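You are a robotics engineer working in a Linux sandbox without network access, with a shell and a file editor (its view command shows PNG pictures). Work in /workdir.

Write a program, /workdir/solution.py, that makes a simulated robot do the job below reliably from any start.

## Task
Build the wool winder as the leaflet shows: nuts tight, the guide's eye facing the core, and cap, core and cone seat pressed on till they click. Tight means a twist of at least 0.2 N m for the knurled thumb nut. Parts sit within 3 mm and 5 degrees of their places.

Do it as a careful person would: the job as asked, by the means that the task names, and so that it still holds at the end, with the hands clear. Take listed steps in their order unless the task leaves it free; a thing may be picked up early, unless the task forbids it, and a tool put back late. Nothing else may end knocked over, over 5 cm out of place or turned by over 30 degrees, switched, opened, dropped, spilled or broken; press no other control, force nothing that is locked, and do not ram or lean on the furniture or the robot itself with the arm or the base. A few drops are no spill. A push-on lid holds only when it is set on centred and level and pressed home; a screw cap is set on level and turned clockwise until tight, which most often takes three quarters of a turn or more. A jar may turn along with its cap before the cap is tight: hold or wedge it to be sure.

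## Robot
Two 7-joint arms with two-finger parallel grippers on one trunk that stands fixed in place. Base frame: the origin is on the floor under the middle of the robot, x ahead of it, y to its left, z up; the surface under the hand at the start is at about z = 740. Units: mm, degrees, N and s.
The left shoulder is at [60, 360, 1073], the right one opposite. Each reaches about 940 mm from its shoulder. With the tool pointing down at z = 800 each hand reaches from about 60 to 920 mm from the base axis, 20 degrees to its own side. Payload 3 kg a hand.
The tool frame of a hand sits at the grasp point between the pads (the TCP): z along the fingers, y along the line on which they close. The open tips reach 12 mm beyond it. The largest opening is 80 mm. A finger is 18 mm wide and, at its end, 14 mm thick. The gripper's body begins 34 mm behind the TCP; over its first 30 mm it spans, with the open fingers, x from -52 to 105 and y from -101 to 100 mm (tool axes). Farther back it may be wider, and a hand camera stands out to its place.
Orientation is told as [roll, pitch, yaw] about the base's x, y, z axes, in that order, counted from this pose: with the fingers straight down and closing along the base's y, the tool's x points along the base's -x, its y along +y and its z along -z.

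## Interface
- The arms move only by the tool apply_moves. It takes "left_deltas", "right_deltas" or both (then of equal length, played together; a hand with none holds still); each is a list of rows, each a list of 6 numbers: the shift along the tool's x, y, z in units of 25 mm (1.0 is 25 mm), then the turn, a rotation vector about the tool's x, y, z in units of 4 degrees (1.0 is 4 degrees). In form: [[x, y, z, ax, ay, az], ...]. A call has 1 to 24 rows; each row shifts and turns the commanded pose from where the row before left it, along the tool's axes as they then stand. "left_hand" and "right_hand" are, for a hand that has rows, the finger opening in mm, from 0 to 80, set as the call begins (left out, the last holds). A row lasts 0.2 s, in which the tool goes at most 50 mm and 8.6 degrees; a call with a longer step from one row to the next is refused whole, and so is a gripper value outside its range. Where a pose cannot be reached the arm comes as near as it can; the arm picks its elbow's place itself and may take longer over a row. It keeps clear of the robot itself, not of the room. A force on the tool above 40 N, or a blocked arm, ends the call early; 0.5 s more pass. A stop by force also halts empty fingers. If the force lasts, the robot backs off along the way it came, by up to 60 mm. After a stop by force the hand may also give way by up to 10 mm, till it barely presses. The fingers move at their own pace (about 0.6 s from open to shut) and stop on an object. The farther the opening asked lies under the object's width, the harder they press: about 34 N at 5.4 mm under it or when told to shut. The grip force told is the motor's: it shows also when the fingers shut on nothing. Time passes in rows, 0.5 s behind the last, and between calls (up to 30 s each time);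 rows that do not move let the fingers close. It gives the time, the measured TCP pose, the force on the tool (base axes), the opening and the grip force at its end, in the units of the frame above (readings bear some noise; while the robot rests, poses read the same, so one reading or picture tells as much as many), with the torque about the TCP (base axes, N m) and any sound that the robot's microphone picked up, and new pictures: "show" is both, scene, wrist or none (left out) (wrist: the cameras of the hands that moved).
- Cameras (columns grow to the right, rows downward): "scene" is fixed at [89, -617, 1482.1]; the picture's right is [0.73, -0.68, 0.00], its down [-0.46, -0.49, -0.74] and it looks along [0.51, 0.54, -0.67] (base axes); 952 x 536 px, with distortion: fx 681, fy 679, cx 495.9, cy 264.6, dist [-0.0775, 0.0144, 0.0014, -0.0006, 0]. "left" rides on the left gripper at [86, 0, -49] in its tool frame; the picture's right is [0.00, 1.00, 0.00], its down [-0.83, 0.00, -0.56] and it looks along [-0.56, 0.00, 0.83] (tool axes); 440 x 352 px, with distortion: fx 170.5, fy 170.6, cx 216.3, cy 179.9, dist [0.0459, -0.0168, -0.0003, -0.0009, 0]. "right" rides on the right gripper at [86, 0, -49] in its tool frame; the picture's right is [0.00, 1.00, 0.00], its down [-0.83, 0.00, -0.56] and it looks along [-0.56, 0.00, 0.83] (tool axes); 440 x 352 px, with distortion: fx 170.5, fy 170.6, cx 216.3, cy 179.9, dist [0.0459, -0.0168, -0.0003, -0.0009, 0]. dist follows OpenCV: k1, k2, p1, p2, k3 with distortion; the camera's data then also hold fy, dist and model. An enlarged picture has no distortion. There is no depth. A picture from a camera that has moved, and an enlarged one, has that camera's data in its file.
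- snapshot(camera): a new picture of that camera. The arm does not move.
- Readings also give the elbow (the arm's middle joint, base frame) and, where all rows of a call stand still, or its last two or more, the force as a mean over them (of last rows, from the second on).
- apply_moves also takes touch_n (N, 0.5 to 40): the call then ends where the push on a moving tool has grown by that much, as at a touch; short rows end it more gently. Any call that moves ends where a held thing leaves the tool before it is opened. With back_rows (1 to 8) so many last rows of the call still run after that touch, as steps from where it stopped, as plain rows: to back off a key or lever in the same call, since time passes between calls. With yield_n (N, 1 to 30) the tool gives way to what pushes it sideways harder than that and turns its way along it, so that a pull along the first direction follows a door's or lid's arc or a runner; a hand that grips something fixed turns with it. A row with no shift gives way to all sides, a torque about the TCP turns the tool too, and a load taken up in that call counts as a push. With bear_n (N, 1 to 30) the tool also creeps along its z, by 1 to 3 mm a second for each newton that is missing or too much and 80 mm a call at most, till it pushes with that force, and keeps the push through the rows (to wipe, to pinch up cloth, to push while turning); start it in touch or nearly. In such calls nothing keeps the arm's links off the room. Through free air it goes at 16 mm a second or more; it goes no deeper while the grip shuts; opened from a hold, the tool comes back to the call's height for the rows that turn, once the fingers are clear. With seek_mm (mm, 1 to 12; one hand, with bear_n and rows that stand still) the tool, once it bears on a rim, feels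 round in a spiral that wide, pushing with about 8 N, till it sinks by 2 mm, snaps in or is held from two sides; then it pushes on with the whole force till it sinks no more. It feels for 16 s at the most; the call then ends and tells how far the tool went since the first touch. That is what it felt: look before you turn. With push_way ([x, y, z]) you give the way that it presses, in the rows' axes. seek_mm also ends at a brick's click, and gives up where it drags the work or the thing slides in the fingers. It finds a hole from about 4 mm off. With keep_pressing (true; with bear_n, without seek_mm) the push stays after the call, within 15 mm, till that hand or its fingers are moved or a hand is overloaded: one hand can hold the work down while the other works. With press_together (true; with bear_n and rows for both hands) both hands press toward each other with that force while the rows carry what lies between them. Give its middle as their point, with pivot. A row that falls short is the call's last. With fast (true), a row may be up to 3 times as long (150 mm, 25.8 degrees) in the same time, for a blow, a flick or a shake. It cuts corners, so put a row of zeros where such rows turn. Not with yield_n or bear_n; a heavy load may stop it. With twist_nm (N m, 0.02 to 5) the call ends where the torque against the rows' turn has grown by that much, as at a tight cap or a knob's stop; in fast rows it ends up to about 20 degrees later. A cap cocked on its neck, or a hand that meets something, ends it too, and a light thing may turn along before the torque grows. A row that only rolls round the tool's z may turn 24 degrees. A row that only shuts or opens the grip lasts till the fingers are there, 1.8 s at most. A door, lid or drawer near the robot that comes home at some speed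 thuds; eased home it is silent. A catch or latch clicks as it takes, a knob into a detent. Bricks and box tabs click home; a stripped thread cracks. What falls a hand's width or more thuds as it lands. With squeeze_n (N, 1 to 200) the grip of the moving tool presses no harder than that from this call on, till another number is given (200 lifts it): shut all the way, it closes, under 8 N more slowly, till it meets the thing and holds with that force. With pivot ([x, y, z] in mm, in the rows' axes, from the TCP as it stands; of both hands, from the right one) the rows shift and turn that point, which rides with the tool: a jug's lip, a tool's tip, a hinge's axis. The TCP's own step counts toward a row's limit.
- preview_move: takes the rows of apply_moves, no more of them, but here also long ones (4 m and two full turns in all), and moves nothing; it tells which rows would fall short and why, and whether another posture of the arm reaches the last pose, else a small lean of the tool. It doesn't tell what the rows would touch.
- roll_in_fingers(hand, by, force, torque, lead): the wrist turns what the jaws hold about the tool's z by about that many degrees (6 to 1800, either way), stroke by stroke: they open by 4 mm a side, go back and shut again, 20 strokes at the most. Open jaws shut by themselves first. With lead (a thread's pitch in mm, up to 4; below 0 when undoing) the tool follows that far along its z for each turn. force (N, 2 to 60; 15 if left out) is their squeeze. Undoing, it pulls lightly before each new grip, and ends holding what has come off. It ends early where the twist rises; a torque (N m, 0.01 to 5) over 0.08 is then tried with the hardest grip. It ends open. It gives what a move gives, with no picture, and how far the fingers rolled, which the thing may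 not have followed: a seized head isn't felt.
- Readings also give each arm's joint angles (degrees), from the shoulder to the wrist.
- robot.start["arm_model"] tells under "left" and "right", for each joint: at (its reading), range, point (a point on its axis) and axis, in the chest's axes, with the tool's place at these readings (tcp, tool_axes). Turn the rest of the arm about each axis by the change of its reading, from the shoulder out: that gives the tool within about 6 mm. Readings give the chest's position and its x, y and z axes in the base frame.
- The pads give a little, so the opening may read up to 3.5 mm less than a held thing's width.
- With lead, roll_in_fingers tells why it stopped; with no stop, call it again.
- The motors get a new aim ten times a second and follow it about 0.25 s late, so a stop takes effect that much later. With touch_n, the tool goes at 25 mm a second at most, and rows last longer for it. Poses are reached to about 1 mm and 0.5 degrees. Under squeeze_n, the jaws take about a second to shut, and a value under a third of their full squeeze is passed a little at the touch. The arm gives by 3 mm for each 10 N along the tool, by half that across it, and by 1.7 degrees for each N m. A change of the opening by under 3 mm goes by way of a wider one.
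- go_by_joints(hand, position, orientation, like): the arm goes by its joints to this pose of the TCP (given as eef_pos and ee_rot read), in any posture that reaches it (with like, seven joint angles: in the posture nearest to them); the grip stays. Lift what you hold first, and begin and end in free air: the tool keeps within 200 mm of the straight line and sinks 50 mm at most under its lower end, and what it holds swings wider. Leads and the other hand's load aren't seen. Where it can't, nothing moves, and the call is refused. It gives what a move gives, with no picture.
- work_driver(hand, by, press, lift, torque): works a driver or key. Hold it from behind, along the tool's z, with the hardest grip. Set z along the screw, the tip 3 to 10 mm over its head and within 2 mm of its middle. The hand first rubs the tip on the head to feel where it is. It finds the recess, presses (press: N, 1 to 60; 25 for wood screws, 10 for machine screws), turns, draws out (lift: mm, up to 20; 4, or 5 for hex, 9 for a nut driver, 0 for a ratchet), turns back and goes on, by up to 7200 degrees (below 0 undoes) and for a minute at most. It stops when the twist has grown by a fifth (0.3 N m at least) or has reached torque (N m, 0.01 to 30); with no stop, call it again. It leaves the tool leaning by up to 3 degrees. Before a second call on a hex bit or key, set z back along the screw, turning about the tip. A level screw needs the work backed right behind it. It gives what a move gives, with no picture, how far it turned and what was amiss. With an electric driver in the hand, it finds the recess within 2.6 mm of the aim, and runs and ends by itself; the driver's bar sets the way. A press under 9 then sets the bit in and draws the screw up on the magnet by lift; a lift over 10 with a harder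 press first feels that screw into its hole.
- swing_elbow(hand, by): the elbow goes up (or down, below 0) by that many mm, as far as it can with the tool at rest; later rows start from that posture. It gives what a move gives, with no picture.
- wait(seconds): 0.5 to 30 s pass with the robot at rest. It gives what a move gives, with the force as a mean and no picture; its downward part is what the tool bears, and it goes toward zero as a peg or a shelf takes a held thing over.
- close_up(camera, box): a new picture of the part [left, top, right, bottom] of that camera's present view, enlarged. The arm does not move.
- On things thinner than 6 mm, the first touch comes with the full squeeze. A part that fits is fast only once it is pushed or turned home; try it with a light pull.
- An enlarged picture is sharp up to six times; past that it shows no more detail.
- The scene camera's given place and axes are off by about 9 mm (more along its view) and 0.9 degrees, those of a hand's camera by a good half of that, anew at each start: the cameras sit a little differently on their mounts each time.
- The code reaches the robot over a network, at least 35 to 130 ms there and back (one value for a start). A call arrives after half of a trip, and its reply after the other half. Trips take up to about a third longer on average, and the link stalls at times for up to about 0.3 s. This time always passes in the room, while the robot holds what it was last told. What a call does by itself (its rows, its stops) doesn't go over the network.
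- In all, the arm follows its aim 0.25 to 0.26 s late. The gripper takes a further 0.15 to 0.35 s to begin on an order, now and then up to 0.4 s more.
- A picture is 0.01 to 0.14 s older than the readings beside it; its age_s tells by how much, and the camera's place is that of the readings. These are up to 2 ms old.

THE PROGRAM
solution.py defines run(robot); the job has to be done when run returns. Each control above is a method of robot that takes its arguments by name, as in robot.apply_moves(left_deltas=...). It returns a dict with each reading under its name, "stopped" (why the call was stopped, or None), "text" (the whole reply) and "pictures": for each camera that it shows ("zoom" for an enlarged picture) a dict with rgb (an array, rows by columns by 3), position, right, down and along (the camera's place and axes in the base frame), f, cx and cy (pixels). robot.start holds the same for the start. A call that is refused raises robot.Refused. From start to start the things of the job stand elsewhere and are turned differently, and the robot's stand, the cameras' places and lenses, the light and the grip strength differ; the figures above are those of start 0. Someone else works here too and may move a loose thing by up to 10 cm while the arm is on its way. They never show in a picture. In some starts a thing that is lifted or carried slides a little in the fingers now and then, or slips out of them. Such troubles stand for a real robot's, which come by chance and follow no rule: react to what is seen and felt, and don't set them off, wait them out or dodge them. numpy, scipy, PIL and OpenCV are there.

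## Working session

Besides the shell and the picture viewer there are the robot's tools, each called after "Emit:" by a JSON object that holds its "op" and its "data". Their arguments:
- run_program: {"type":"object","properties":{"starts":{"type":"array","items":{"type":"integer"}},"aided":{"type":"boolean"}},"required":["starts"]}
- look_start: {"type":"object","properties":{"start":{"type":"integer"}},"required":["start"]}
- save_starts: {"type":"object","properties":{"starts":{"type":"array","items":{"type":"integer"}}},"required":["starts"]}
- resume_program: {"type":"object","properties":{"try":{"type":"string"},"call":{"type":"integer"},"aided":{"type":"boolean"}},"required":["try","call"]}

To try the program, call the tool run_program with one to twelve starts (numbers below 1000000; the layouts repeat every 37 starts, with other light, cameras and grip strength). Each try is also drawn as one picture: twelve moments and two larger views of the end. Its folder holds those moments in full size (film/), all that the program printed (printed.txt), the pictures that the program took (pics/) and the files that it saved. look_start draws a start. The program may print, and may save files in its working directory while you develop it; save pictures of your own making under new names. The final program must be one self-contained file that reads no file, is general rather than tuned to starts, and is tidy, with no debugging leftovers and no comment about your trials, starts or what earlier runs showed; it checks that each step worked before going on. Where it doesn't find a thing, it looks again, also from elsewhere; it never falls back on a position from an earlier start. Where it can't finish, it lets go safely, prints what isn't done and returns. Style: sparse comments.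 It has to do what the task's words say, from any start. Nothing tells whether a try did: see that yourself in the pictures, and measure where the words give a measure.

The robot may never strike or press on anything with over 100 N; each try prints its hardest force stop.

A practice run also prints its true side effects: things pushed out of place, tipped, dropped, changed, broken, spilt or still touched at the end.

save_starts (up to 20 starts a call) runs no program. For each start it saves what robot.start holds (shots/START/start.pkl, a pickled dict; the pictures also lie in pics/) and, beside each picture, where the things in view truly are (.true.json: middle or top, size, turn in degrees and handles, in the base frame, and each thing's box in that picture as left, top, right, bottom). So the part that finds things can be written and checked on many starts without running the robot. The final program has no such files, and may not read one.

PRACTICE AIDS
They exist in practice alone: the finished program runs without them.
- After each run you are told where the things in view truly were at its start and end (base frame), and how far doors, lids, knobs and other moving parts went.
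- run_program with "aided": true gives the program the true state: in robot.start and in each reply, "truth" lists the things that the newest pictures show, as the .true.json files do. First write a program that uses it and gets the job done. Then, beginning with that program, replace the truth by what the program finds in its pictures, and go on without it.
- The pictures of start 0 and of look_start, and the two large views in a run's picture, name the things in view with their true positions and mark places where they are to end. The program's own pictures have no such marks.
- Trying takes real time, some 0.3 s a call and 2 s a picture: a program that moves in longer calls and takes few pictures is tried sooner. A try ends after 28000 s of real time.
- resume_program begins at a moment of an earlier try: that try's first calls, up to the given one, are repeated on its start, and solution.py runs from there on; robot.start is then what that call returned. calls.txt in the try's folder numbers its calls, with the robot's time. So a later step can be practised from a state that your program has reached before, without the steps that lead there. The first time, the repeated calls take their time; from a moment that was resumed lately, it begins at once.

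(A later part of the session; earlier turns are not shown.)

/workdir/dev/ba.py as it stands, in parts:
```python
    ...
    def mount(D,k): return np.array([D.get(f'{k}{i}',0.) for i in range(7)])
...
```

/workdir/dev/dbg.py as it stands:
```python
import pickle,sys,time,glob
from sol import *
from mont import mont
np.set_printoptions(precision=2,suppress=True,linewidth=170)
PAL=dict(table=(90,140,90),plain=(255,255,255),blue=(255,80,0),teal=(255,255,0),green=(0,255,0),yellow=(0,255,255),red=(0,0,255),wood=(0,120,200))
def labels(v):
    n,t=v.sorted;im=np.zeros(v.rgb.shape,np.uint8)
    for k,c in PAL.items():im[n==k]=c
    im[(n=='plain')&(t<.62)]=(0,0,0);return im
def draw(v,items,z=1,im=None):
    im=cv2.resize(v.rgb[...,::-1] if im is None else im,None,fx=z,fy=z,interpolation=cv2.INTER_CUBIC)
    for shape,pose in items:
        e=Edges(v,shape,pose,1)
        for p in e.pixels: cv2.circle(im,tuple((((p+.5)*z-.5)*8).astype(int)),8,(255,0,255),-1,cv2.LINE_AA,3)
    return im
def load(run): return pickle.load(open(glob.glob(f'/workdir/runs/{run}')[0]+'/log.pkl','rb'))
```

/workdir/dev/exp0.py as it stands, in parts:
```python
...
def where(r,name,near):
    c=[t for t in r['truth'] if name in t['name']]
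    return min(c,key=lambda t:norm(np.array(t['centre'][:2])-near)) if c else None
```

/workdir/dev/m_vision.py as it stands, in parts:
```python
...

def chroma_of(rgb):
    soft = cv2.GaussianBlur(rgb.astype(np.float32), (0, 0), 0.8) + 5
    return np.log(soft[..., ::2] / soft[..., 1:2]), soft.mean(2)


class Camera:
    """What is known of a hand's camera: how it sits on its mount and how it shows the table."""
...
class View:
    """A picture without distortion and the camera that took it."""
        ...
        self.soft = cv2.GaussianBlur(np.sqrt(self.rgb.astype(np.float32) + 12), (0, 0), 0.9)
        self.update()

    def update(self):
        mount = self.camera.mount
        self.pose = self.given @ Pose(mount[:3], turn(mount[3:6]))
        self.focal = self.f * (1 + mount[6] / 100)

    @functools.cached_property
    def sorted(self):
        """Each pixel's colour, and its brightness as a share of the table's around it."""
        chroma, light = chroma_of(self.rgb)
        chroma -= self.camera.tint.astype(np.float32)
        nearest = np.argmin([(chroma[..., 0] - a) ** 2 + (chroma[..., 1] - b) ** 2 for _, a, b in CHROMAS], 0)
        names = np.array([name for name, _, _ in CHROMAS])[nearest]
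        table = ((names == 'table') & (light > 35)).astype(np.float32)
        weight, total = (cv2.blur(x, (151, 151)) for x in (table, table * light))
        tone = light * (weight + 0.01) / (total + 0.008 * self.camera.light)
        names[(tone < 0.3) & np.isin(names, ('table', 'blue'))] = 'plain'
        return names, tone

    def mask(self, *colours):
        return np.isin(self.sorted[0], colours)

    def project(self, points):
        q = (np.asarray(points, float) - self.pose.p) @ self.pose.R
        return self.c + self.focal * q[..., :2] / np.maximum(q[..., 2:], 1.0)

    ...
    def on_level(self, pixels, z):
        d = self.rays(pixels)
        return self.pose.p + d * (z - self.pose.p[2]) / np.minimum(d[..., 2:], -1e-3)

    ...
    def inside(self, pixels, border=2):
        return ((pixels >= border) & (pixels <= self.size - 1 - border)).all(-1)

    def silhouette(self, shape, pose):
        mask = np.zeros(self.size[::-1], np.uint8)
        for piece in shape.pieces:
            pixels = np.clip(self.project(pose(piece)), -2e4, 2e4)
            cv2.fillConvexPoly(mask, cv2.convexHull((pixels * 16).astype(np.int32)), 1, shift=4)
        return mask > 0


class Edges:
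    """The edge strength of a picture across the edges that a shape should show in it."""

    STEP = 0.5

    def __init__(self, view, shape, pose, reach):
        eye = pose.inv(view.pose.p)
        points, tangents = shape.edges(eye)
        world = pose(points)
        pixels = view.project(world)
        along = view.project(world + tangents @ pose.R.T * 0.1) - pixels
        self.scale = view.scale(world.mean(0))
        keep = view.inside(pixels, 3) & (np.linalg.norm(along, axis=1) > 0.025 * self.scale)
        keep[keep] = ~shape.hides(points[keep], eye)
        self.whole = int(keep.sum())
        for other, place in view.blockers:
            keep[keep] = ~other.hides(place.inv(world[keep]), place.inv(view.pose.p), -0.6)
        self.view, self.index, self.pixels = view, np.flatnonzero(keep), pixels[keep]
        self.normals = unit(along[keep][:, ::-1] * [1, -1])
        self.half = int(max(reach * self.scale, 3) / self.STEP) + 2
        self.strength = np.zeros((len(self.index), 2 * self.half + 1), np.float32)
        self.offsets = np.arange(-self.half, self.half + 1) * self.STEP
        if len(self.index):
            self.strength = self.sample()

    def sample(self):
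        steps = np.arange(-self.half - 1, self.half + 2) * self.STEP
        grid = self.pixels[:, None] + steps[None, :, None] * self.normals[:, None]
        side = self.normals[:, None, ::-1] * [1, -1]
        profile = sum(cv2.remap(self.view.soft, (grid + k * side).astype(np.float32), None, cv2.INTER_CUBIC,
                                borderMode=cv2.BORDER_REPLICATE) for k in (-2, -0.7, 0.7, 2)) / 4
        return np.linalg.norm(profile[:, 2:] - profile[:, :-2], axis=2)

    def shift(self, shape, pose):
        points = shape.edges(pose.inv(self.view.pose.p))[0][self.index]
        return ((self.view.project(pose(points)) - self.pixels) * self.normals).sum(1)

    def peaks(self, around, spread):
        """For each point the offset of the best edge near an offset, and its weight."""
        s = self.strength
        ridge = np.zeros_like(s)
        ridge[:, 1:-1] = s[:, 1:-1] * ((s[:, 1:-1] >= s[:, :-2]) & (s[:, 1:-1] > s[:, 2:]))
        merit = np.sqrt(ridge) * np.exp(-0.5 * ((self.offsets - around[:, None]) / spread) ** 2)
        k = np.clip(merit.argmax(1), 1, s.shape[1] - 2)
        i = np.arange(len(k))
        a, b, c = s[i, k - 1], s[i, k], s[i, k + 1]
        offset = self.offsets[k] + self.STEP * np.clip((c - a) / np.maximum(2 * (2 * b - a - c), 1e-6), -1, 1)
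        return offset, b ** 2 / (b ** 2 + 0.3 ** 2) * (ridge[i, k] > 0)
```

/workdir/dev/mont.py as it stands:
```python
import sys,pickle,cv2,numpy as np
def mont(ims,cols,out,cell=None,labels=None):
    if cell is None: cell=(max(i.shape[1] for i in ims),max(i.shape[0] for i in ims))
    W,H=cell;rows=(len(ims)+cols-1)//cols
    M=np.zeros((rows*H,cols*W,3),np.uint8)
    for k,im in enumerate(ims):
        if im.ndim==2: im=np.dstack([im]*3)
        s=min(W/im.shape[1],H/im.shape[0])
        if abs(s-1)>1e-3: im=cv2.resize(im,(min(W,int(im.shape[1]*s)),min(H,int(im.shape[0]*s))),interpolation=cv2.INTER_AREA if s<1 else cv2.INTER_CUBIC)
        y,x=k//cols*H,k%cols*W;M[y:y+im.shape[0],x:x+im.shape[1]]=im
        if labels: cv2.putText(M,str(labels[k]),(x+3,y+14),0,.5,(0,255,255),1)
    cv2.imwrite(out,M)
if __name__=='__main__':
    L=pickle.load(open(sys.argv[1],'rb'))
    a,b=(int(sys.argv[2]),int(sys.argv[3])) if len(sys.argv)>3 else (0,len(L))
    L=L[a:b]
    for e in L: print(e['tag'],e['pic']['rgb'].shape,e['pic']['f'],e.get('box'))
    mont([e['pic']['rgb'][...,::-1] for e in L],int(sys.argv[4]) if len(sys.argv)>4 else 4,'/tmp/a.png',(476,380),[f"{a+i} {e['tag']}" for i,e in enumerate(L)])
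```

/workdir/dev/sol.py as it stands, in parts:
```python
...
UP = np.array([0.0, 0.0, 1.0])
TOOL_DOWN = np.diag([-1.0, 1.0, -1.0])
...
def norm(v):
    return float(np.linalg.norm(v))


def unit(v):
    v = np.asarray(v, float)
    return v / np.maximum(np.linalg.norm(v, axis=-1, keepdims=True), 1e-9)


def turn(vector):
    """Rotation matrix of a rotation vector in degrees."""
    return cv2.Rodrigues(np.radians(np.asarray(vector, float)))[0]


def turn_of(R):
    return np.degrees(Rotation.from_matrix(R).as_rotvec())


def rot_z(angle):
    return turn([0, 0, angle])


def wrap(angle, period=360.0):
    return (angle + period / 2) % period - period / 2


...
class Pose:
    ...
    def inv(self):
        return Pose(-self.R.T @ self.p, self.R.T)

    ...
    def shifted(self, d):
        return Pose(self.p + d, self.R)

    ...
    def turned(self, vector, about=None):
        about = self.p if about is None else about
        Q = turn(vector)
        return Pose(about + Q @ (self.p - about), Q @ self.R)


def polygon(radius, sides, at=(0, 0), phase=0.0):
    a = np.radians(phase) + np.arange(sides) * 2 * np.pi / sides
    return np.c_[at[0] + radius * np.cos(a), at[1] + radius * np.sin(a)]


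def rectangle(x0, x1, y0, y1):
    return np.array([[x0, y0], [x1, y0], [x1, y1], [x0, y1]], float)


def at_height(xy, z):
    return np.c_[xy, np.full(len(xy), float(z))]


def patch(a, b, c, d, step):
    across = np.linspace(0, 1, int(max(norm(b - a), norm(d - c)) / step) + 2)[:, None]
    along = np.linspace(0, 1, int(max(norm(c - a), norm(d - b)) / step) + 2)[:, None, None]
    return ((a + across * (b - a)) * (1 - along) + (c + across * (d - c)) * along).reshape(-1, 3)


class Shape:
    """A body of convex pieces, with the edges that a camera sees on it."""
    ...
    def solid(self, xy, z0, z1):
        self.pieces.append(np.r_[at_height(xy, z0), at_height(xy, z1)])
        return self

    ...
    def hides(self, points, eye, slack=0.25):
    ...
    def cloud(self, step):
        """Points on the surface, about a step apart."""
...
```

```bash
cd /workdir/dev; python - <<'EOF'
s=open('m_vision.py').read()
i=s.index('class Edges:')
s=s[:i]
s=s.replace('''    def mask(self, *colours):''','''    @functools.cached_property
    def grain(self):
        """The way of the edge at each pixel, as a doubled angle, with a length under one."""
        gx, gy = (cv2.Sobel(self.soft, -1, a, 1 - a, scale=1 / 8) for a in (1, 0))
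        xx, yy, xy = (gx * gx).sum(2), (gy * gy).sum(2), (gx * gy).sum(2)
        return np.dstack([xx - yy, 2 * xy]) / (xx + yy + FAINT ** 2)[..., None]

    def mask(self, *colours):''')
s=s.replace('''def chroma_of(rgb):''','''FAINT = 0.25


def chroma_of(rgb):''').replace("-0.5)]\n\n\nFAINT","-0.5)]\nFAINT")
s+='''class Edges:
    """Where a picture should show the edges of a shape, and what it shows across them."""

    STEP = 0.5

    def __init__(self, view, shape, pose):
        eye = pose.inv(view.pose.p)
        points, tangents = shape.edges(eye)
        world = pose(points)
        pixels = view.project(world)
        along = view.project(world + tangents @ pose.R.T * 0.1) - pixels
        self.scale = view.scale(world.mean(0))
        keep = view.inside(pixels, 3) & (np.linalg.norm(along, axis=1) > 0.025 * self.scale)
        keep[keep] = ~shape.hides(points[keep], eye)
        for other, place in view.blockers:
            keep[keep] = ~other.hides(place.inv(world[keep]), place.inv(view.pose.p), 0.3)
        self.view, self.shape, self.index = view, shape, np.flatnonzero(keep)
        self.world, self.pixels, self.normals = world[keep], pixels[keep], unit(along[keep][:, ::-1] * [1, -1])
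        self.offsets = self.strength = None

    def support(self, shifts=((0, 0, 0),)):
        """For each shift, how well the picture's edges follow the shape's: about 0 for chance, 1 at best."""
        if len(self.index) < 8:
            return np.zeros(len(shifts))
        some = slice(None, None, len(self.index) // 200 + 1)
        pixels = self.view.project(self.world[some] + np.array(shifts)[:, None]).astype(np.float32)
        grain = cv2.remap(self.view.grain, pixels, None, cv2.INTER_LINEAR)
        x, y = self.normals[some].T
        return (grain * np.c_[x * x - y * y, 2 * x * y]).sum(2).mean(1)

    def sample(self, reach):
        half = int(max(reach * self.scale, 3) / self.STEP) + 2
        self.offsets = np.arange(-half, half + 1) * self.STEP
        grid = self.pixels[:, None] + (np.arange(-half - 1, half + 2) * self.STEP)[:, None] * self.normals[:, None]
        side = self.normals[:, None, ::-1] * [1, -1]
        profile = sum(cv2.remap(self.view.soft, (grid + k * side).astype(np.float32), None, cv2.INTER_CUBIC,
                                borderMode=cv2.BORDER_REPLICATE) for k in (-2, -0.7, 0.7, 2)) / 4
        self.strength = np.linalg.norm(profile[:, 2:] - profile[:, :-2], axis=2)
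        return self

    def shift(self, pose):
        points = self.shape.edges(pose.inv(self.view.pose.p))[0][self.index]
        return ((self.view.project(pose(points)) - self.pixels) * self.normals).sum(1)

    def peaks(self, around, spread):
        """For each point the offset of the best edge near an offset, and its weight."""
        s = self.strength
        ridge = np.zeros_like(s)
        ridge[:, 1:-1] = s[:, 1:-1] * ((s[:, 1:-1] >= s[:, :-2]) & (s[:, 1:-1] > s[:, 2:]))
        merit = np.sqrt(ridge) * np.exp(-0.5 * ((self.offsets - around[:, None]) / spread) ** 2)
        k = np.clip(merit.argmax(1), 1, s.shape[1] - 2)
        i = np.arange(len(k))
        a, b, c = s[i, k - 1], s[i, k], s[i, k + 1]
        offset = self.offsets[k] + self.STEP * np.clip((c - a) / np.maximum(2 * (2 * b - a - c), 1e-6), -1, 1)
        return offset, b ** 2 / (b ** 2 + FAINT ** 2) * (ridge[i, k] > 0)


def support(views, kind, pose):
    edges = [Edges(view, kind.shape, pose) for view in views]
    return sum(e.support()[0] * len(e.index) for e in edges) / max(sum(len(e.index) for e in edges), 1)


def snap(view, kind, poses, radius, ways=((1, 0, 0), (0, 1, 0))):
    """The pose, among these and their shifts along two ways, whose edges the picture shows best."""
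    step = max(1.5 / view.scale(poses[0](kind.middle)), radius / 24)
    ticks = np.arange(-int(radius / step), int(radius / step) + 1) * step
    grid = np.array([(a, b) for a in ticks for b in ticks if np.hypot(a, b) <= radius])
    shifts, toll = grid @ np.array(ways, float), 0.03 * (grid ** 2).sum(1) / max(radius, 1) ** 2
    scores = np.array([Edges(view, kind.shape, pose).support(shifts) - toll for pose in poses])
    i, k = np.unravel_index(scores.argmax(), scores.shape)
    return poses[i].shifted(shifts[k])


def adjust(views, shape, place, spreads, reaches, x=None):
    """Fits the argument of place, which gives the shape's pose, to the edges in the views."""
    prior = 1 / np.array(spreads, float) ** 2
    x = np.zeros(len(prior)) if x is None else x
    for reach in reaches:
        pose = place(x)
        edges = [e.sample(2 * reach) for e in (Edges(view, shape, pose) for view in views) if len(e.index)]
        if not edges:
            break
        J = np.array([np.concatenate([e.shift(pose) for e in edges])
                      for pose in map(place, x + 0.02 * np.eye(len(x)))]).T / 0.02
        counts = [len(e.index) for e in edges]
        scale = np.repeat([e.scale for e in edges], counts)
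        noise = np.maximum(0.3 * scale, 1.2) * max(reach, 1)
        d = np.zeros(len(x))
        for _ in range(6):
            now = np.split(J @ d, np.cumsum(counts)[:-1])
            offset, weight = np.hstack([e.peaks(c, max(reach * e.scale, 1.2)) for e, c in zip(edges, now)])
            weight = weight / (noise * (1 + ((offset - J @ d) / np.maximum(reach * scale / 2, 0.6)) ** 2)) ** 2
            d = np.linalg.solve(J.T @ (J * weight[:, None]) + np.diag(prior), J.T @ (weight * offset) - prior * x)
        x = x + d
    place(x)
    return x


def refine(views, kind, pose, spreads, axes=np.eye(3), reaches=(1.6, 0.9, 0.6)):
    """Fits a pose; the spreads tell how far it may shift along the axes and turn about them."""
    middle = pose(kind.middle)

    def place(x):
        vector = axes @ x[3:]
        if not kind.period:
            vector = vector - pose.axis * (vector @ pose.axis)
        return pose.turned(vector, middle).shifted(axes @ x[:3])

    return place(adjust(views, kind.shape, place, spreads, reaches))


def spins(kind, pose, step=2.0, span=None):
    """The pose turned about the part's own axis, in steps."""
    span = kind.period if span is None else span
    return [pose @ Pose(R=rot_z(a)) for a in np.arange(-span / 2, span / 2 + 0.1, step)]


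def centre_of(mask):
    m = cv2.moments(mask.view(np.uint8), True)
    return np.array([m['m10'], m['m01']]) / max(m['m00'], 1)


class Blob:
    """A patch of a part's main colour; where the picture is not 'telling', a part could hide."""

    def __init__(self, view, mask, telling):
        self.view, self.mask, self.telling = view, mask, telling | mask
        self.centre, self.area = centre_of(mask), np.count_nonzero(mask)

    def shown(self, kind, pose):
        return self.view.silhouette(kind.shape, pose) & self.telling

    def overlap(self, kind, pose):
        whole = self.view.silhouette(kind.shape, pose)
        shown = whole & self.telling
        share = np.count_nonzero(shown) / max(np.count_nonzero(whole), 1)
        return np.count_nonzero(shown & self.mask) / np.count_nonzero(shown | self.mask) * min(1, 0.3 + share)

    def place(self, kind, pose):
        """The pose shifted on its level till the part covers the patch."""
        middle = pose(kind.middle)
        aim = self.view.on_level(self.centre, middle[2])
        pose = pose.shifted(aim - middle)
        for _ in range(2):
            shown = self.shown(kind, pose)
            if shown.any():
                pose = pose.shifted(aim - self.view.on_level(centre_of(shown), middle[2]))
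        return pose

    def fits_tone(self, kind):
        tone = np.percentile(self.view.sorted[1][self.mask], 60)
        return float(np.clip(1 - 3 * max(kind.tone[0] - tone, tone - kind.tone[1]), 0.3, 1))


def disc_of(radius):
    return cv2.getStructuringElement(cv2.MORPH_ELLIPSE, (2 * int(radius) + 1,) * 2)
'''
open('m_vision.py','w').write(s)
s=open('dbg.py').read().replace("Edges(v,shape,pose,1)","Edges(v,shape,pose)");open('dbg.py','w').write(s)
EOF
cat > m_arm.py <<'EOF'


# ---------------------------------------------------------------- the arms

LENS = Pose([86, 0, -49], np.array([[0, 1, 0], [-0.829, 0, -0.559], [-0.559, 0, 0.829]]).T)
STRETCH = 711.0
ROLLS = (-197.0, 107.0)


class Trouble(Exception):
    """A step did not work; it may be tried again."""


class Slipped(Trouble):
    pass


@functools.lru_cache(None)
def fingers(opening):
    shape, h = Shape(), opening / 2
    for side in (1, -1):
        tip = rectangle(-9, 9, side * h, side * (h + 14.5))
        knuckle = rectangle(-10.5, 10.5, side * (h + 9), side * (h + 26.5))
        shape.solid(tip, -8, 12).solid(knuckle, -34, -22)
        shape.pieces.append(np.r_[at_height(knuckle, -22), at_height(tip, -8)])
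    return shape


PALM = (Shape().solid(rectangle(-23, 23, -101, 101), -70, -34).solid(rectangle(-32, 32, -101, 101), -100, -55)
        .solid(rectangle(-56, -23, -17, 17), -90, -50).solid(rectangle(68, 116, -23, 23), -97, -44)
        .solid(rectangle(23, 68, -20, 20), -100, -62))
WRIST = Shape().solid(polygon(52, 12), -170, -100).solid(polygon(75, 12), -280, -170)
HAND_CLOUD = np.r_[PALM.cloud(8), WRIST.cloud(25)]
FINGER_CLOUD = fingers(0).cloud(4.5)
FINGER_CLOUD = FINGER_CLOUD[np.abs(FINGER_CLOUD[:, 1]) > 3]


def hand_cloud(opening):
    return np.r_[FINGER_CLOUD + np.sign(FINGER_CLOUD) * [0, opening / 2, 0], HAND_CLOUD]


def pointing_down(p, yaw=0.0, pitch=0.0):
    return Pose(p, rot_z(yaw) @ turn([0, pitch, 0]) @ TOOL_DOWN)


def backed(tool, by):
    return tool.shifted(-tool.axis * by)


def stacked(poses):
    return np.array([pose.p for pose in poses]), np.array([pose.R for pose in poses])


class Arm:
    def __init__(self, robot, side):
        self.robot, self.side, self.sign = robot, side, 1 if side == 'left' else -1
        self.shoulder = np.array([60.0, 360.0 * self.sign, 1073.0])
        self.park = pointing_down([430, 480 * self.sign, 1030])
        self.camera, self.optics = Camera(), robot.start['pictures'][side]
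        self.load = self.grip = self.base = None
        self.read(robot.start)
        self.aim, self.held_width, self.first_joints = self.pose, 0.0, self.joints

    def read(self, reply):
        def reading(name):
            return reply[f'{self.side}_{name}']

        R = Rotation.from_euler('xyz', reading('ee_rot'), degrees=True).as_matrix() @ TOOL_DOWN
        self.pose, self.joints = Pose(reading('eef_pos'), R), list(reading('joint angles'))
        self.force, self.torque = np.array(reading('contact_force')), np.array(reading('wrist_torque'))
        self.width, self.text, self.stopped = reading('gripper_width'), reply['text'], reply['stopped']
        if self.load:
            self.load.pose = self.pose @ self.grip

    def posture(self, p, R):
        """How far the arm is stretched and its last joint is turned with the tool at these poses."""
        z = R[..., 2]
        back = self.shoulder - (p - 207 * z)
        along = (back * z).sum(-1)
        stretch = np.hypot(np.linalg.norm(back - along[..., None] * z, axis=-1) - 88, along)
        back = back + 150 * UP
        roll = self.sign * np.degrees(np.arctan2((back * R[..., 1]).sum(-1), (back * R[..., 0]).sum(-1)))
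        return stretch, wrap(roll + 45) - 45

    def strain(self, p, R):
        """Zero for easy poses, more near the arm's limits, infinite beyond them."""
        stretch, roll = self.posture(p, R)
        room = np.minimum(roll - ROLLS[0], ROLLS[1] - roll) - 20 * np.hypot(R[..., 0, 2], R[..., 1, 2])
        cost = np.maximum(stretch - 685, 0) / 12 + np.maximum(30 - room, 0) / 15
        return np.where((stretch < STRETCH) & (stretch > 230) & (room > 0), cost, np.inf)

    def glide(self, a, b):
        """Poses from a to b, turning round the upright the way that the last joint allows."""
        Q = b.R @ a.R.T
        spin = np.degrees(np.arctan2(Q[1, 0] - Q[0, 1], Q[0, 0] + Q[1, 1]))
        lean = turn_of(rot_z(-spin) @ Q)
        options = []
        for angle in (spin, spin - np.copysign(360, spin)):
            count = int(max(norm(b.p - a.p) / 8, (abs(angle) + norm(lean)) / 2.5)) + 2
            poses = [Pose(a.p + t * (b.p - a.p), rot_z(t * angle) @ turn(t * lean) @ a.R)
                     for t in np.linspace(0, 1, count)]
            options.append((np.abs(np.diff(self.posture(*stacked(poses))[1])).max() > 90, abs(angle), poses))
        return min(options, key=lambda option: option[:2])[2]

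    def rows(self, path, mm, degrees):
        """Rows along a path, none longer than given; a pose given twice is a stop at a corner."""
        rows, last, spent = [], self.aim, 0.0

        def step_to(pose):
            nonlocal last, spent
            rows.append(np.r_[last.inv(pose.p) / 25, turn_of(last.R.T @ pose.R) / 4].tolist())
            last, spent = pose, 0.0

        for a, b in zip([self.aim] + path, path):
            vector = turn_of(a.R.T @ b.R)
            length, done = max(norm(b.p - a.p) / mm, norm(vector) / degrees), 0.0
            while spent + length - done > 1:
                done += 1 - spent
                step_to(Pose(a.p + (b.p - a.p) * done / length, a.R @ turn(vector * done / length)))
            spent += length - done
            if a is b and spent:
                step_to(b)
                step_to(b)
        step_to(path[-1])
        return rows

    def play(self, rows, opening=None, **options):
        """Plays rows; tells whether they ran to their end."""
        if opening is not None:
            options[f'{self.side}_hand'] = float(np.clip(opening, 0, 80))
        for i in range(0, len(rows), 24):
            self.read(self.robot.apply_moves(**{f'{self.side}_deltas': rows[i:i + 24]}, **options))
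            for row in np.array(rows[i:i + 24]):
                self.aim = self.aim @ Pose(row[:3] * 25, turn(row[3:] * 4))
            cut_short = bool(self.stopped) or 'out of reach' in self.text
            if 'on the row' in self.text:
                self.aim = Pose(self.pose.p, self.aim.R if not np.any(np.array(rows)[:, 3:]) else self.pose.R)
            elif cut_short or 'bear_n' in options or 'yield_n' in options:
                self.aim = self.pose
            if self.load and self.width < max(self.held_width - 5, 2):
                raise Slipped(f'the {self.load.kind.name} left the fingers')
            if cut_short:
                return False
        return True

    def go(self, path, opening=None, mm=48.0, degrees=8.3, **options):
        path = path if isinstance(path, list) else [path]
        return self.play(self.rows(path, mm, degrees), opening, **options)

    def pause(self, rows=1, opening=None, **options):
        return self.play([[0.0] * 6] * rows, opening, **options)

    def rebase(self):
        """Counts the next move from where the tool is, so that it makes up for the error so far."""
        self.aim = self.pose

    def would_reach(self, path):
        stops = [self.aim] + path[len(path) % 20 or 1::len(path) // 20 + 1] + path[-1:]
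        rows = [np.r_[a.inv(b.p) / 25, turn_of(a.R.T @ b.R) / 4].tolist() for a, b in zip(stops, stops[1:])]
        return 'would fall short' not in self.robot.preview_move(**{f'{self.side}_deltas': rows})['text']

    def picture(self, box):
        view = View(self.robot.close_up(camera=self.side, box=[int(x) for x in box])['pictures']['zoom'], self.camera)
        view.tool, view.hand = self.pose, [(fingers(round(self.width)), self.pose)]
        view.blockers = list(view.hand)
        return view

    def look(self, points, margin=8.0):
        """An enlarged picture that holds these points."""
        q = (self.pose @ LENS @ Pose(self.camera.mount[:3], turn(self.camera.mount[3:6]))).inv(points)
        depth = np.maximum(q[:, 2:], 20)
        flat = q[:, :2] / depth
        r2 = np.minimum((flat ** 2).sum(1, keepdims=True), 2)
        f, (k1, k2) = self.optics['f'], self.optics['dist'][:2]
        pixels = f * flat * (1 + k1 * r2 + k2 * r2 ** 2) + [self.optics['cx'], self.optics['cy']]
        size = np.array(self.optics['rgb'].shape[1::-1])
        low, high = (np.clip(x, 0, size) for x in (pixels.min(0), pixels.max(0)))
        extent = size * np.clip(((high - low + 2 * f * margin / depth.mean()) / size).max(), 1 / 5.5, 1)
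        corner = np.clip((low + high - extent) / 2, 0, size - extent)
        return self.picture(np.r_[corner, corner + extent])
EOF
```

```text
(no output)
```

```bash
cd /workdir/dev; ls; cat build.py; cat m_geo.py
```

```text
__pycache__
ba.py
build.py
dbg.py
exp0.py
fit_base.py
fit_parts.py
geo.py
geo_old.py
joint.pkl
joint.py
joint2.pkl
lib0.py
m_arm.py
m_geo.py
m_models.py
m_vision.py
mont.py
sol.py
t.py
t2.py
t3.py
import os,sys
D='/workdir/dev/'
def source(): return ''.join(open(D+f'm_{m}.py').read() for m in('geo','models','vision','arm','world','job') if os.path.exists(D+f'm_{m}.py'))
if __name__=='__main__':
    s=source();open(D+'sol.py','w').write(s)
    extra=''.join(open(D+a).read() for a in sys.argv[1:])
    open('/workdir/solution.py','w').write(s+extra);print(len(s.split('\n')),'lines')
import functools
import itertools
from collections import namedtuple

import cv2
import numpy as np
from scipy import ndimage
from scipy.spatial import ConvexHull
from scipy.spatial.transform import Rotation

UP = np.array([0.0, 0.0, 1.0])
TOOL_DOWN = np.diag([-1.0, 1.0, -1.0])


# ---------------------------------------------------------------- geometry

def norm(v):
    return float(np.linalg.norm(v))


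def unit(v):
    v = np.asarray(v, float)
    return v / np.maximum(np.linalg.norm(v, axis=-1, keepdims=True), 1e-9)


def turn(vector):
    """Rotation matrix of a rotation vector in degrees."""
    return cv2.Rodrigues(np.radians(np.asarray(vector, float)))[0]


def turn_of(R):
    return np.degrees(Rotation.from_matrix(R).as_rotvec())


def rot_z(angle):
    return turn([0, 0, angle])


def wrap(angle, period=360.0):
    return (angle + period / 2) % period - period / 2


def heading(v):
    return float(np.degrees(np.arctan2(v[1], v[0])))


def angle_between(a, b):
    return float(np.degrees(np.arccos(np.clip(unit(a) @ unit(b), -1, 1))))


def swing(a, b):
    """The least rotation that takes direction a to direction b."""
    axis = np.cross(a, b)
    if norm(axis) < 1e-9:
        axis = np.cross(a, [0.6, 0.8, 0.1])
    return turn(unit(axis) * angle_between(a, b))


class Pose:
    def __init__(self, p=(0, 0, 0), R=None):
        self.p = np.array(p, float)
        self.R = np.eye(3) if R is None else np.array(R, float)

    def __matmul__(self, other):
        return Pose(self(other.p), self.R @ other.R)

    def __call__(self, points):
        return np.asarray(points, float) @ self.R.T + self.p

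    @property
    def inv(self):
        return Pose(-self.R.T @ self.p, self.R.T)

    @property
    def axis(self):
        return self.R[:, 2]

    @property
    def yaw(self):
        return heading(self.R[:, 0])

    def shifted(self, d):
        return Pose(self.p + d, self.R)

    def raised(self, dz):
        return self.shifted(UP * dz)

    def turned(self, vector, about=None):
        about = self.p if about is None else about
        Q = turn(vector)
        return Pose(about + Q @ (self.p - about), Q @ self.R)


def polygon(radius, sides, at=(0, 0), phase=0.0):
    a = np.radians(phase) + np.arange(sides) * 2 * np.pi / sides
    return np.c_[at[0] + radius * np.cos(a), at[1] + radius * np.sin(a)]


def rectangle(x0, x1, y0, y1):
    return np.array([[x0, y0], [x1, y0], [x1, y1], [x0, y1]], float)


def at_height(xy, z):
    return np.c_[xy, np.full(len(xy), float(z))]


def patch(a, b, c, d, step):
    across = np.linspace(0, 1, int(max(norm(b - a), norm(d - c)) / step) + 2)[:, None]
    along = np.linspace(0, 1, int(max(norm(c - a), norm(d - b)) / step) + 2)[:, None, None]
    return ((a + across * (b - a)) * (1 - along) + (c + across * (d - c)) * along).reshape(-1, 3)


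class Shape:
    """A body of convex pieces, with the edges that a camera sees on it."""

    def __init__(self):
        self.points, self.tangents, self.cones, self.pieces = [], [], [], []
        self._faces = None

    def line(self, a, b, n=6):
        a, b = np.array(a, float), np.array(b, float)
        self.points.append(a + np.outer((np.arange(n) + 0.5) / n, b - a))
        self.tangents.append(np.tile(unit(b - a), (n, 1)))
        return self

    def outline(self, xy, z, n=6):
        corners = at_height(xy, z)
        for a, b in zip(corners, np.roll(corners, -1, 0)):
            self.line(a, b, n)
        return self

    def ring(self, r, z, at=(0, 0), n=36):
        self.points.append(at_height(polygon(r, n, at), z))
        self.tangents.append(at_height(polygon(1, n, phase=90), 0))
        return self

    def solid(self, xy, z0, z1):
        self.pieces.append(np.r_[at_height(xy, z0), at_height(xy, z1)])
        return self

    def prism(self, xy, z0, z1, n=6, foot=True):
        self.outline(xy, z1, n)
        if foot:
            self.outline(xy, z0, n)
        for x, y in xy:
            self.line((x, y, z0), (x, y, z1), max(2, n // 2))
        return self.solid(xy, z0, z1)

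    def cone(self, r0, z0, r1, z1, at=(0, 0), n=8):
        self.cones.append((r0, z0, r1, z1, at, n))
        self.pieces.append(np.r_[at_height(polygon(r0, 20, at), z0), at_height(polygon(r1, 20, at), z1)])
        return self

    def drum(self, r, z0, z1, at=(0, 0), n=36, foot=True):
        if foot:
            self.ring(r, z0, at, n)
        return self.ring(r, z1, at, n).cone(r, z0, r, z1, at, max(3, n // 5))

    def edges(self, eye):
        points, tangents = list(self.points), list(self.tangents)
        for r0, z0, r1, z1, at, n in self.cones:
            d = eye[:2] - at
            reach = r0 + (r1 - r0) * (eye[2] - z0) / (z1 - z0)
            spread = np.arccos(np.clip(reach / max(norm(d), 1e-6), -1, 1))
            for a in np.arctan2(d[1], d[0]) + np.array([spread, -spread]):
                e = np.array([np.cos(a), np.sin(a)])
                low, high = np.r_[at + r0 * e, z0], np.r_[at + r1 * e, z1]
                points.append(low + np.outer((np.arange(n) + 0.5) / n, high - low))
                tangents.append(np.tile(unit(high - low) * (0 < spread < np.pi), (n, 1)))
        return np.vstack(points), np.vstack(tangents)

    @property
    def faces(self):
        if self._faces is None:
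            self._faces = [np.unique(ConvexHull(p).equations.round(5), axis=0) for p in self.pieces]
        return self._faces

    @property
    def corners(self):
        return np.vstack(self.pieces)

    def hides(self, points, eye, slack=0.25):
        hidden = np.zeros(len(points), bool)
        for face in self.faces:
            near = points @ face[:, :3].T + face[:, 3] + slack
            far = face[:, :3] @ eye + face[:, 3] + slack
            with np.errstate(divide='ignore', invalid='ignore'):
                t = near / (near - far)
            enter = np.where((near > 0) & (far <= 0), t, 0).max(1)
            leave = np.where((near <= 0) & (far > 0), t, 1).min(1)
            hidden |= (enter < leave) & ~((near > 0) & (far > 0)).any(1)
        return hidden

    def distance(self, points):
        """A lower bound of each point's distance from the body."""
        return np.min([(points @ f[:, :3].T + f[:, 3]).max(1) for f in self.faces], 0)

    def cloud(self, step):
        """Points on the surface, about a step apart."""
        points = []
        for piece in self.pieces:
            low, high = np.split(piece, 2)
            for a, b, c, d in zip(low, np.roll(low, -1, 0), high, np.roll(high, -1, 0)):
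                for face in ((a, b, c, d), (a, b, low.mean(0), low.mean(0)), (c, d, high.mean(0), high.mean(0))):
                    points.append(patch(*face, step))
        points = np.vstack(points)
        return points[np.unique(np.round(points / (0.6 * step)), axis=0, return_index=True)[1]]
```

```bash
cd /workdir/dev; cat m_models.py
```

```text
# ---------------------------------------------------------------- the winder's parts

TABLE = 740.0
PLATE = 12.0
STUD_1, AXLE_A, AXLE_B, AXLE_C, STUD_2 = (-55, 0), (0, 0), (60.7, 0), (97.3, 0), (151.2, 0)
PEG, TENSION_STUD, SOCKET = (231.6, 0), (186.3, -65.3), (97.3, -70.3)
BASE_OUTLINE = rectangle(-84.1, 265.8, -94.8, 44.3)
LABEL = rectangle(-58.9, 45.6, -84.5, -62.1)

# where the fingers can close: a line from z0 to z1, the width there and the ways to close
Hold = namedtuple('Hold', 'z0 z1 width at turns', defaults=((0, 0), tuple(range(0, 360, 15))))


class Kind:
    def __init__(self, name, shape, colours=(), holds=(), count=1, period=0, tone=(0, 9), flips=False, step=3.5):
        self.name, self.shape, self.colours, self.holds, self.count = name, shape, colours, holds, count
        self.period, self.tone, self.flips = period, tone, flips
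        self.round = period < 180
        self.corners, self.cloud = shape.corners, shape.cloud(step)
        self.middle = (self.corners.min(0) + self.corners.max(0)) / 2
        self.radius = np.linalg.norm(self.corners - self.middle, axis=1).max()
        self.height = self.corners[:, 2].max()
        self.grips = None

    def resting(self, R, level=TABLE):
        return Pose([0, 0, level - (self.corners @ R[2]).min()], R)

    def rests(self):
        """The ways in which it can lie on a flat surface, the usual one first."""
        weights = [ConvexHull(piece).volume for piece in self.shape.pieces]
        mass = np.average([piece.mean(0) for piece in self.shape.pieces], 0, weights)
        hull = ConvexHull(self.corners)
        ups = []
        for face, corners in zip(hull.equations, self.corners[hull.simplices]):
            foot = mass - face[:3] * (face[:3] @ mass + face[3])
            share = np.linalg.lstsq(np.r_[corners.T, [[1, 1, 1]]], np.r_[foot, 1], rcond=None)[0]
            up = np.array([np.hypot(*face[:2]), 0, -face[2]]) if self.round else -face[:3]
            if share.min() > -0.12 and all(angle_between(up, other) > 9 for other in ups):
                ups.append(up)
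        return [swing(up, UP) for up in sorted(ups, key=lambda up: -up[2]) if not (self.flips and up[2] < -0.5)]


def tube(radius, height, bore):
    return Shape().drum(radius, 0, height).ring(bore, height, n=24)


def gear(teeth, tip, hub, hexagon):
    shape = Shape().solid(polygon(tip - 2, 24), 0, 10)
    for k in range(teeth):
        Q = rot_z(360 * k / teeth)
        for side in (1, -1):
            shape.line(Q @ [tip - 3.2, side * 1.58, 10], Q @ [tip - 0.3, side * 0.83, 10], 2)
        shape.line(Q @ [tip, -0.83, 10], Q @ [tip, 0.83, 10], 1)
    if hexagon:
        return shape.drum(hub, 10, 32).prism(polygon(9.35, 6, phase=30), 32, 44).ring(4.05, 44, n=24)
    return shape.drum(hub, 10, 22).ring(4.05, 22, n=24)


def cover_shape():
    shape = Shape().prism(rectangle(-70.3, 166.4, -26.1, 26.1), 0, 6, 30)
    for at, r in ((STUD_1, 3.47), (AXLE_A, 11.57), (AXLE_B, 4.44), (AXLE_C, 11.57), (STUD_2, 3.47)):
        shape.ring(r, 6, at, 24)
    return shape


def crank_shape():
    knob = (44.3, 0)
    shape = tube(14.42, 23.9, 4.3).prism(rectangle(12, 51.6, -7.5, 7.5), 17.5, 23.2, 12)
    shape.cone(5.6, 23.2, 10, 32, knob, 3).cone(10, 32, 10, 56.1, knob)
    return shape.cone(10, 56.1, 8, 57.5, knob, 2).ring(8, 57.5, knob, 24)


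def guide_shape():
    shape = Shape().prism(rectangle(-7.45, 7.45, -7.45, 7.45), 18.7, 47.3, 12).cone(2.4, 47.3, 2.4, 90, n=24)
    shape.solid(rectangle(-5, 5, -5, 5), 0, 18.7)
    eye, forward = np.array([0, 0, 103.5]), turn([90, 0, 0])
    for r in (13.6, 8.1):
        shape.points.append(at_height(polygon(r, 24), 0) @ forward.T + eye)
        shape.tangents.append(at_height(polygon(1, 24, phase=90), 0) @ forward.T)
    outer, inner = polygon(13.3, 10), polygon(8.8, 10)
    for k in range(10):
        sector = np.array([outer[k - 1], outer[k], inner[k], inner[k - 1]])
        shape.pieces.append(np.r_[at_height(sector, -2.4), at_height(sector, 2.4)] @ forward.T + eye)
    return shape


def base_shape():
    shape = Shape().outline(BASE_OUTLINE, PLATE - 0.8, 60).outline(LABEL, PLATE - 0.3, 20)
    shape.solid(BASE_OUTLINE, 0, PLATE - 0.6)
    for at, r, top in ((STUD_1, 3, 59.1), (AXLE_A, 4, 79.7), (AXLE_B, 4, 45.6), (AXLE_C, 4, 55.6),
                       (STUD_2, 3, 59.1), (PEG, 5, 25.2), (TENSION_STUD, 3, 75.1)):
        shape.cone(r, PLATE, r, top - 0.4, at, 12).ring(r - 1.15, top, at, 14)
    for at in (AXLE_A, AXLE_B, AXLE_C):
        shape.ring(6.85, 13.6, at, 20)
    shape.drum(10.9, PLATE, 23.7, TENSION_STUD).prism(rectangle(-11, 11, -11, 11) + SOCKET, PLATE, 29.6)
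    shape.outline(rectangle(-5.35, 5.35, -5.35, 5.35) + SOCKET, 29.6)
    return shape.solid(rectangle(-108, 290, -39, -11), 0, 8)


def rack_shape():
    shape = Shape().prism(rectangle(-30.1, 30.1, -20.3, 147), 0, 7, 20).prism(rectangle(-11, 11, -11, 11), 7, 25)
    shape.drum(2.4, 7, 20, (0, 39), 12).drum(3.65, 7, 28, (0, 80.5), 12)
    return shape.prism(rectangle(-14, 14, 121, 130.5), 7, 24)


def stand_shape():
    shape = Shape().solid(rectangle(-28, 132, -5, 5), 0, 14)
    return shape.solid(rectangle(-34.5, -21.5, -35, 35), 0, 14).solid(rectangle(125.5, 138.5, -35, 35), 0, 14)


def leaflet_shape():
    shape = Shape()
    shape.pieces.append(np.r_[at_height(rectangle(-212, 212, -2, 200), 0),
                              at_height(rectangle(-212, 212, 130, 200), 275)])
    return shape


BLACK, GREY, WHITE = (0, 0.62), (0.35, 1.6), (0.7, 9)
WHITE_GEAR = Kind('white gear', gear(36, 37.85, 11, True), ('plain',), [Hold(11, 32, 22)], period=60, tone=WHITE)
YELLOW_GEAR = Kind('yellow gear', gear(24, 25.8, 9, False), ('yellow',), [Hold(11, 22, 18), Hold(0, 10, 51)],
                   period=15)
ORANGE_GEAR = Kind('orange gear', gear(12, 13.8, 11, True), ('red',), [Hold(11, 32, 22), Hold(0, 10, 27)], period=60)
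SPACER = Kind('spacer', tube(8, 25, 3.45), ('plain',), [Hold(0, 25, 16)], 2, tone=BLACK, flips=True)
COVER = Kind('gear cover', cover_shape(), ('plain',), [Hold(0, 6, 52.2, (u, 0), (0, 180)) for u in (48, 36, 64)],
             period=360, tone=WHITE, flips=True, step=5)
NUT = Kind('thumb nut', Shape().solid(polygon(7.5, 12), 0, 5.2).drum(13.35, 5.2, 16.2).ring(3.3, 16.2, n=24),
           ('plain',), [Hold(5.2, 16.2, 26.5)], 3, tone=GREY)
CRANK = Kind('crank', crank_shape(), ('red', 'plain'), [Hold(0, 24, 29), Hold(32, 56, 20, (44.3, 0))], period=360)
PLATTER = Kind('platter', Shape().drum(14.25, 0, 12.5).drum(26.9, 12.5, 20.85).drum(11.45, 20.85, 38.6)
               .cone(11.45, 38.6, 9.25, 41.3, n=2).ring(9.25, 41.3), ('plain',),
               [Hold(22, 38.6, 23), Hold(0, 12, 28.5), Hold(12.5, 20.85, 54)], tone=BLACK)
CAP = Kind('axle cap', Shape().drum(8.95, 0, 13).cone(8.95, 13, 5, 16, n=3).ring(5, 16, n=24), ('plain',),
           [Hold(0, 13, 18)], tone=BLACK)
CORE = Kind('core', Shape().drum(26, 0, 7.9).drum(16.9, 7.9, 20.1).cone(16.9, 20.1, 14.45, 80.4, n=20)
            .ring(14.45, 80.4).cone(14.45, 80.4, 12, 82, n=1), ('teal',), [Hold(55, 80, 30), Hold(9, 40, 33.5)])
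DISC = Kind('tension disc', Shape().solid(polygon(6, 12), 0, 9.05).drum(14, 1.2, 7.85).ring(3.55, 9.1, n=24),
            ('plain',), [Hold(1.2, 7.85, 28)], 2, tone=WHITE, flips=True)
SPRING = Kind('tension spring', tube(6.55, 17.6, 4.5), ('plain',), [Hold(0, 17.6, 13)], tone=GREY, flips=True)
CONE = Kind('cone seat', Shape().drum(25, 0, 15.2).cone(25, 15.2, 23, 26.4, n=5).cone(23, 26.4, 14.45, 35.75, n=5)
            .ring(14.45, 35.75), ('plain',), [Hold(0, 18, 50)], tone=GREY)
GUIDE = Kind('yarn guide', guide_shape(), ('green', 'plain'),
             [Hold(91, 116, 5.4, (0, 0), (0, 180)), Hold(19, 47, 15, (0, 0), (0, 90, 180, 270))], period=180)
BASE = Kind('base', base_shape(), ('blue', 'plain'), period=360, step=4.5)
RACK = Kind('rack', rack_shape(), ('wood',), period=360, step=5)
STAND = Kind('stand', stand_shape(), ('wood',), period=360, step=5)
LEAFLET = Kind('leaflet', leaflet_shape(), ('plain', 'blue', 'teal', 'red', 'yellow', 'wood'), period=360, step=14)
PARTS = (WHITE_GEAR, YELLOW_GEAR, ORANGE_GEAR, SPACER, COVER, NUT, CRANK, PLATTER, CAP, CORE, DISC, SPRING, CONE,
         GUIDE)
```

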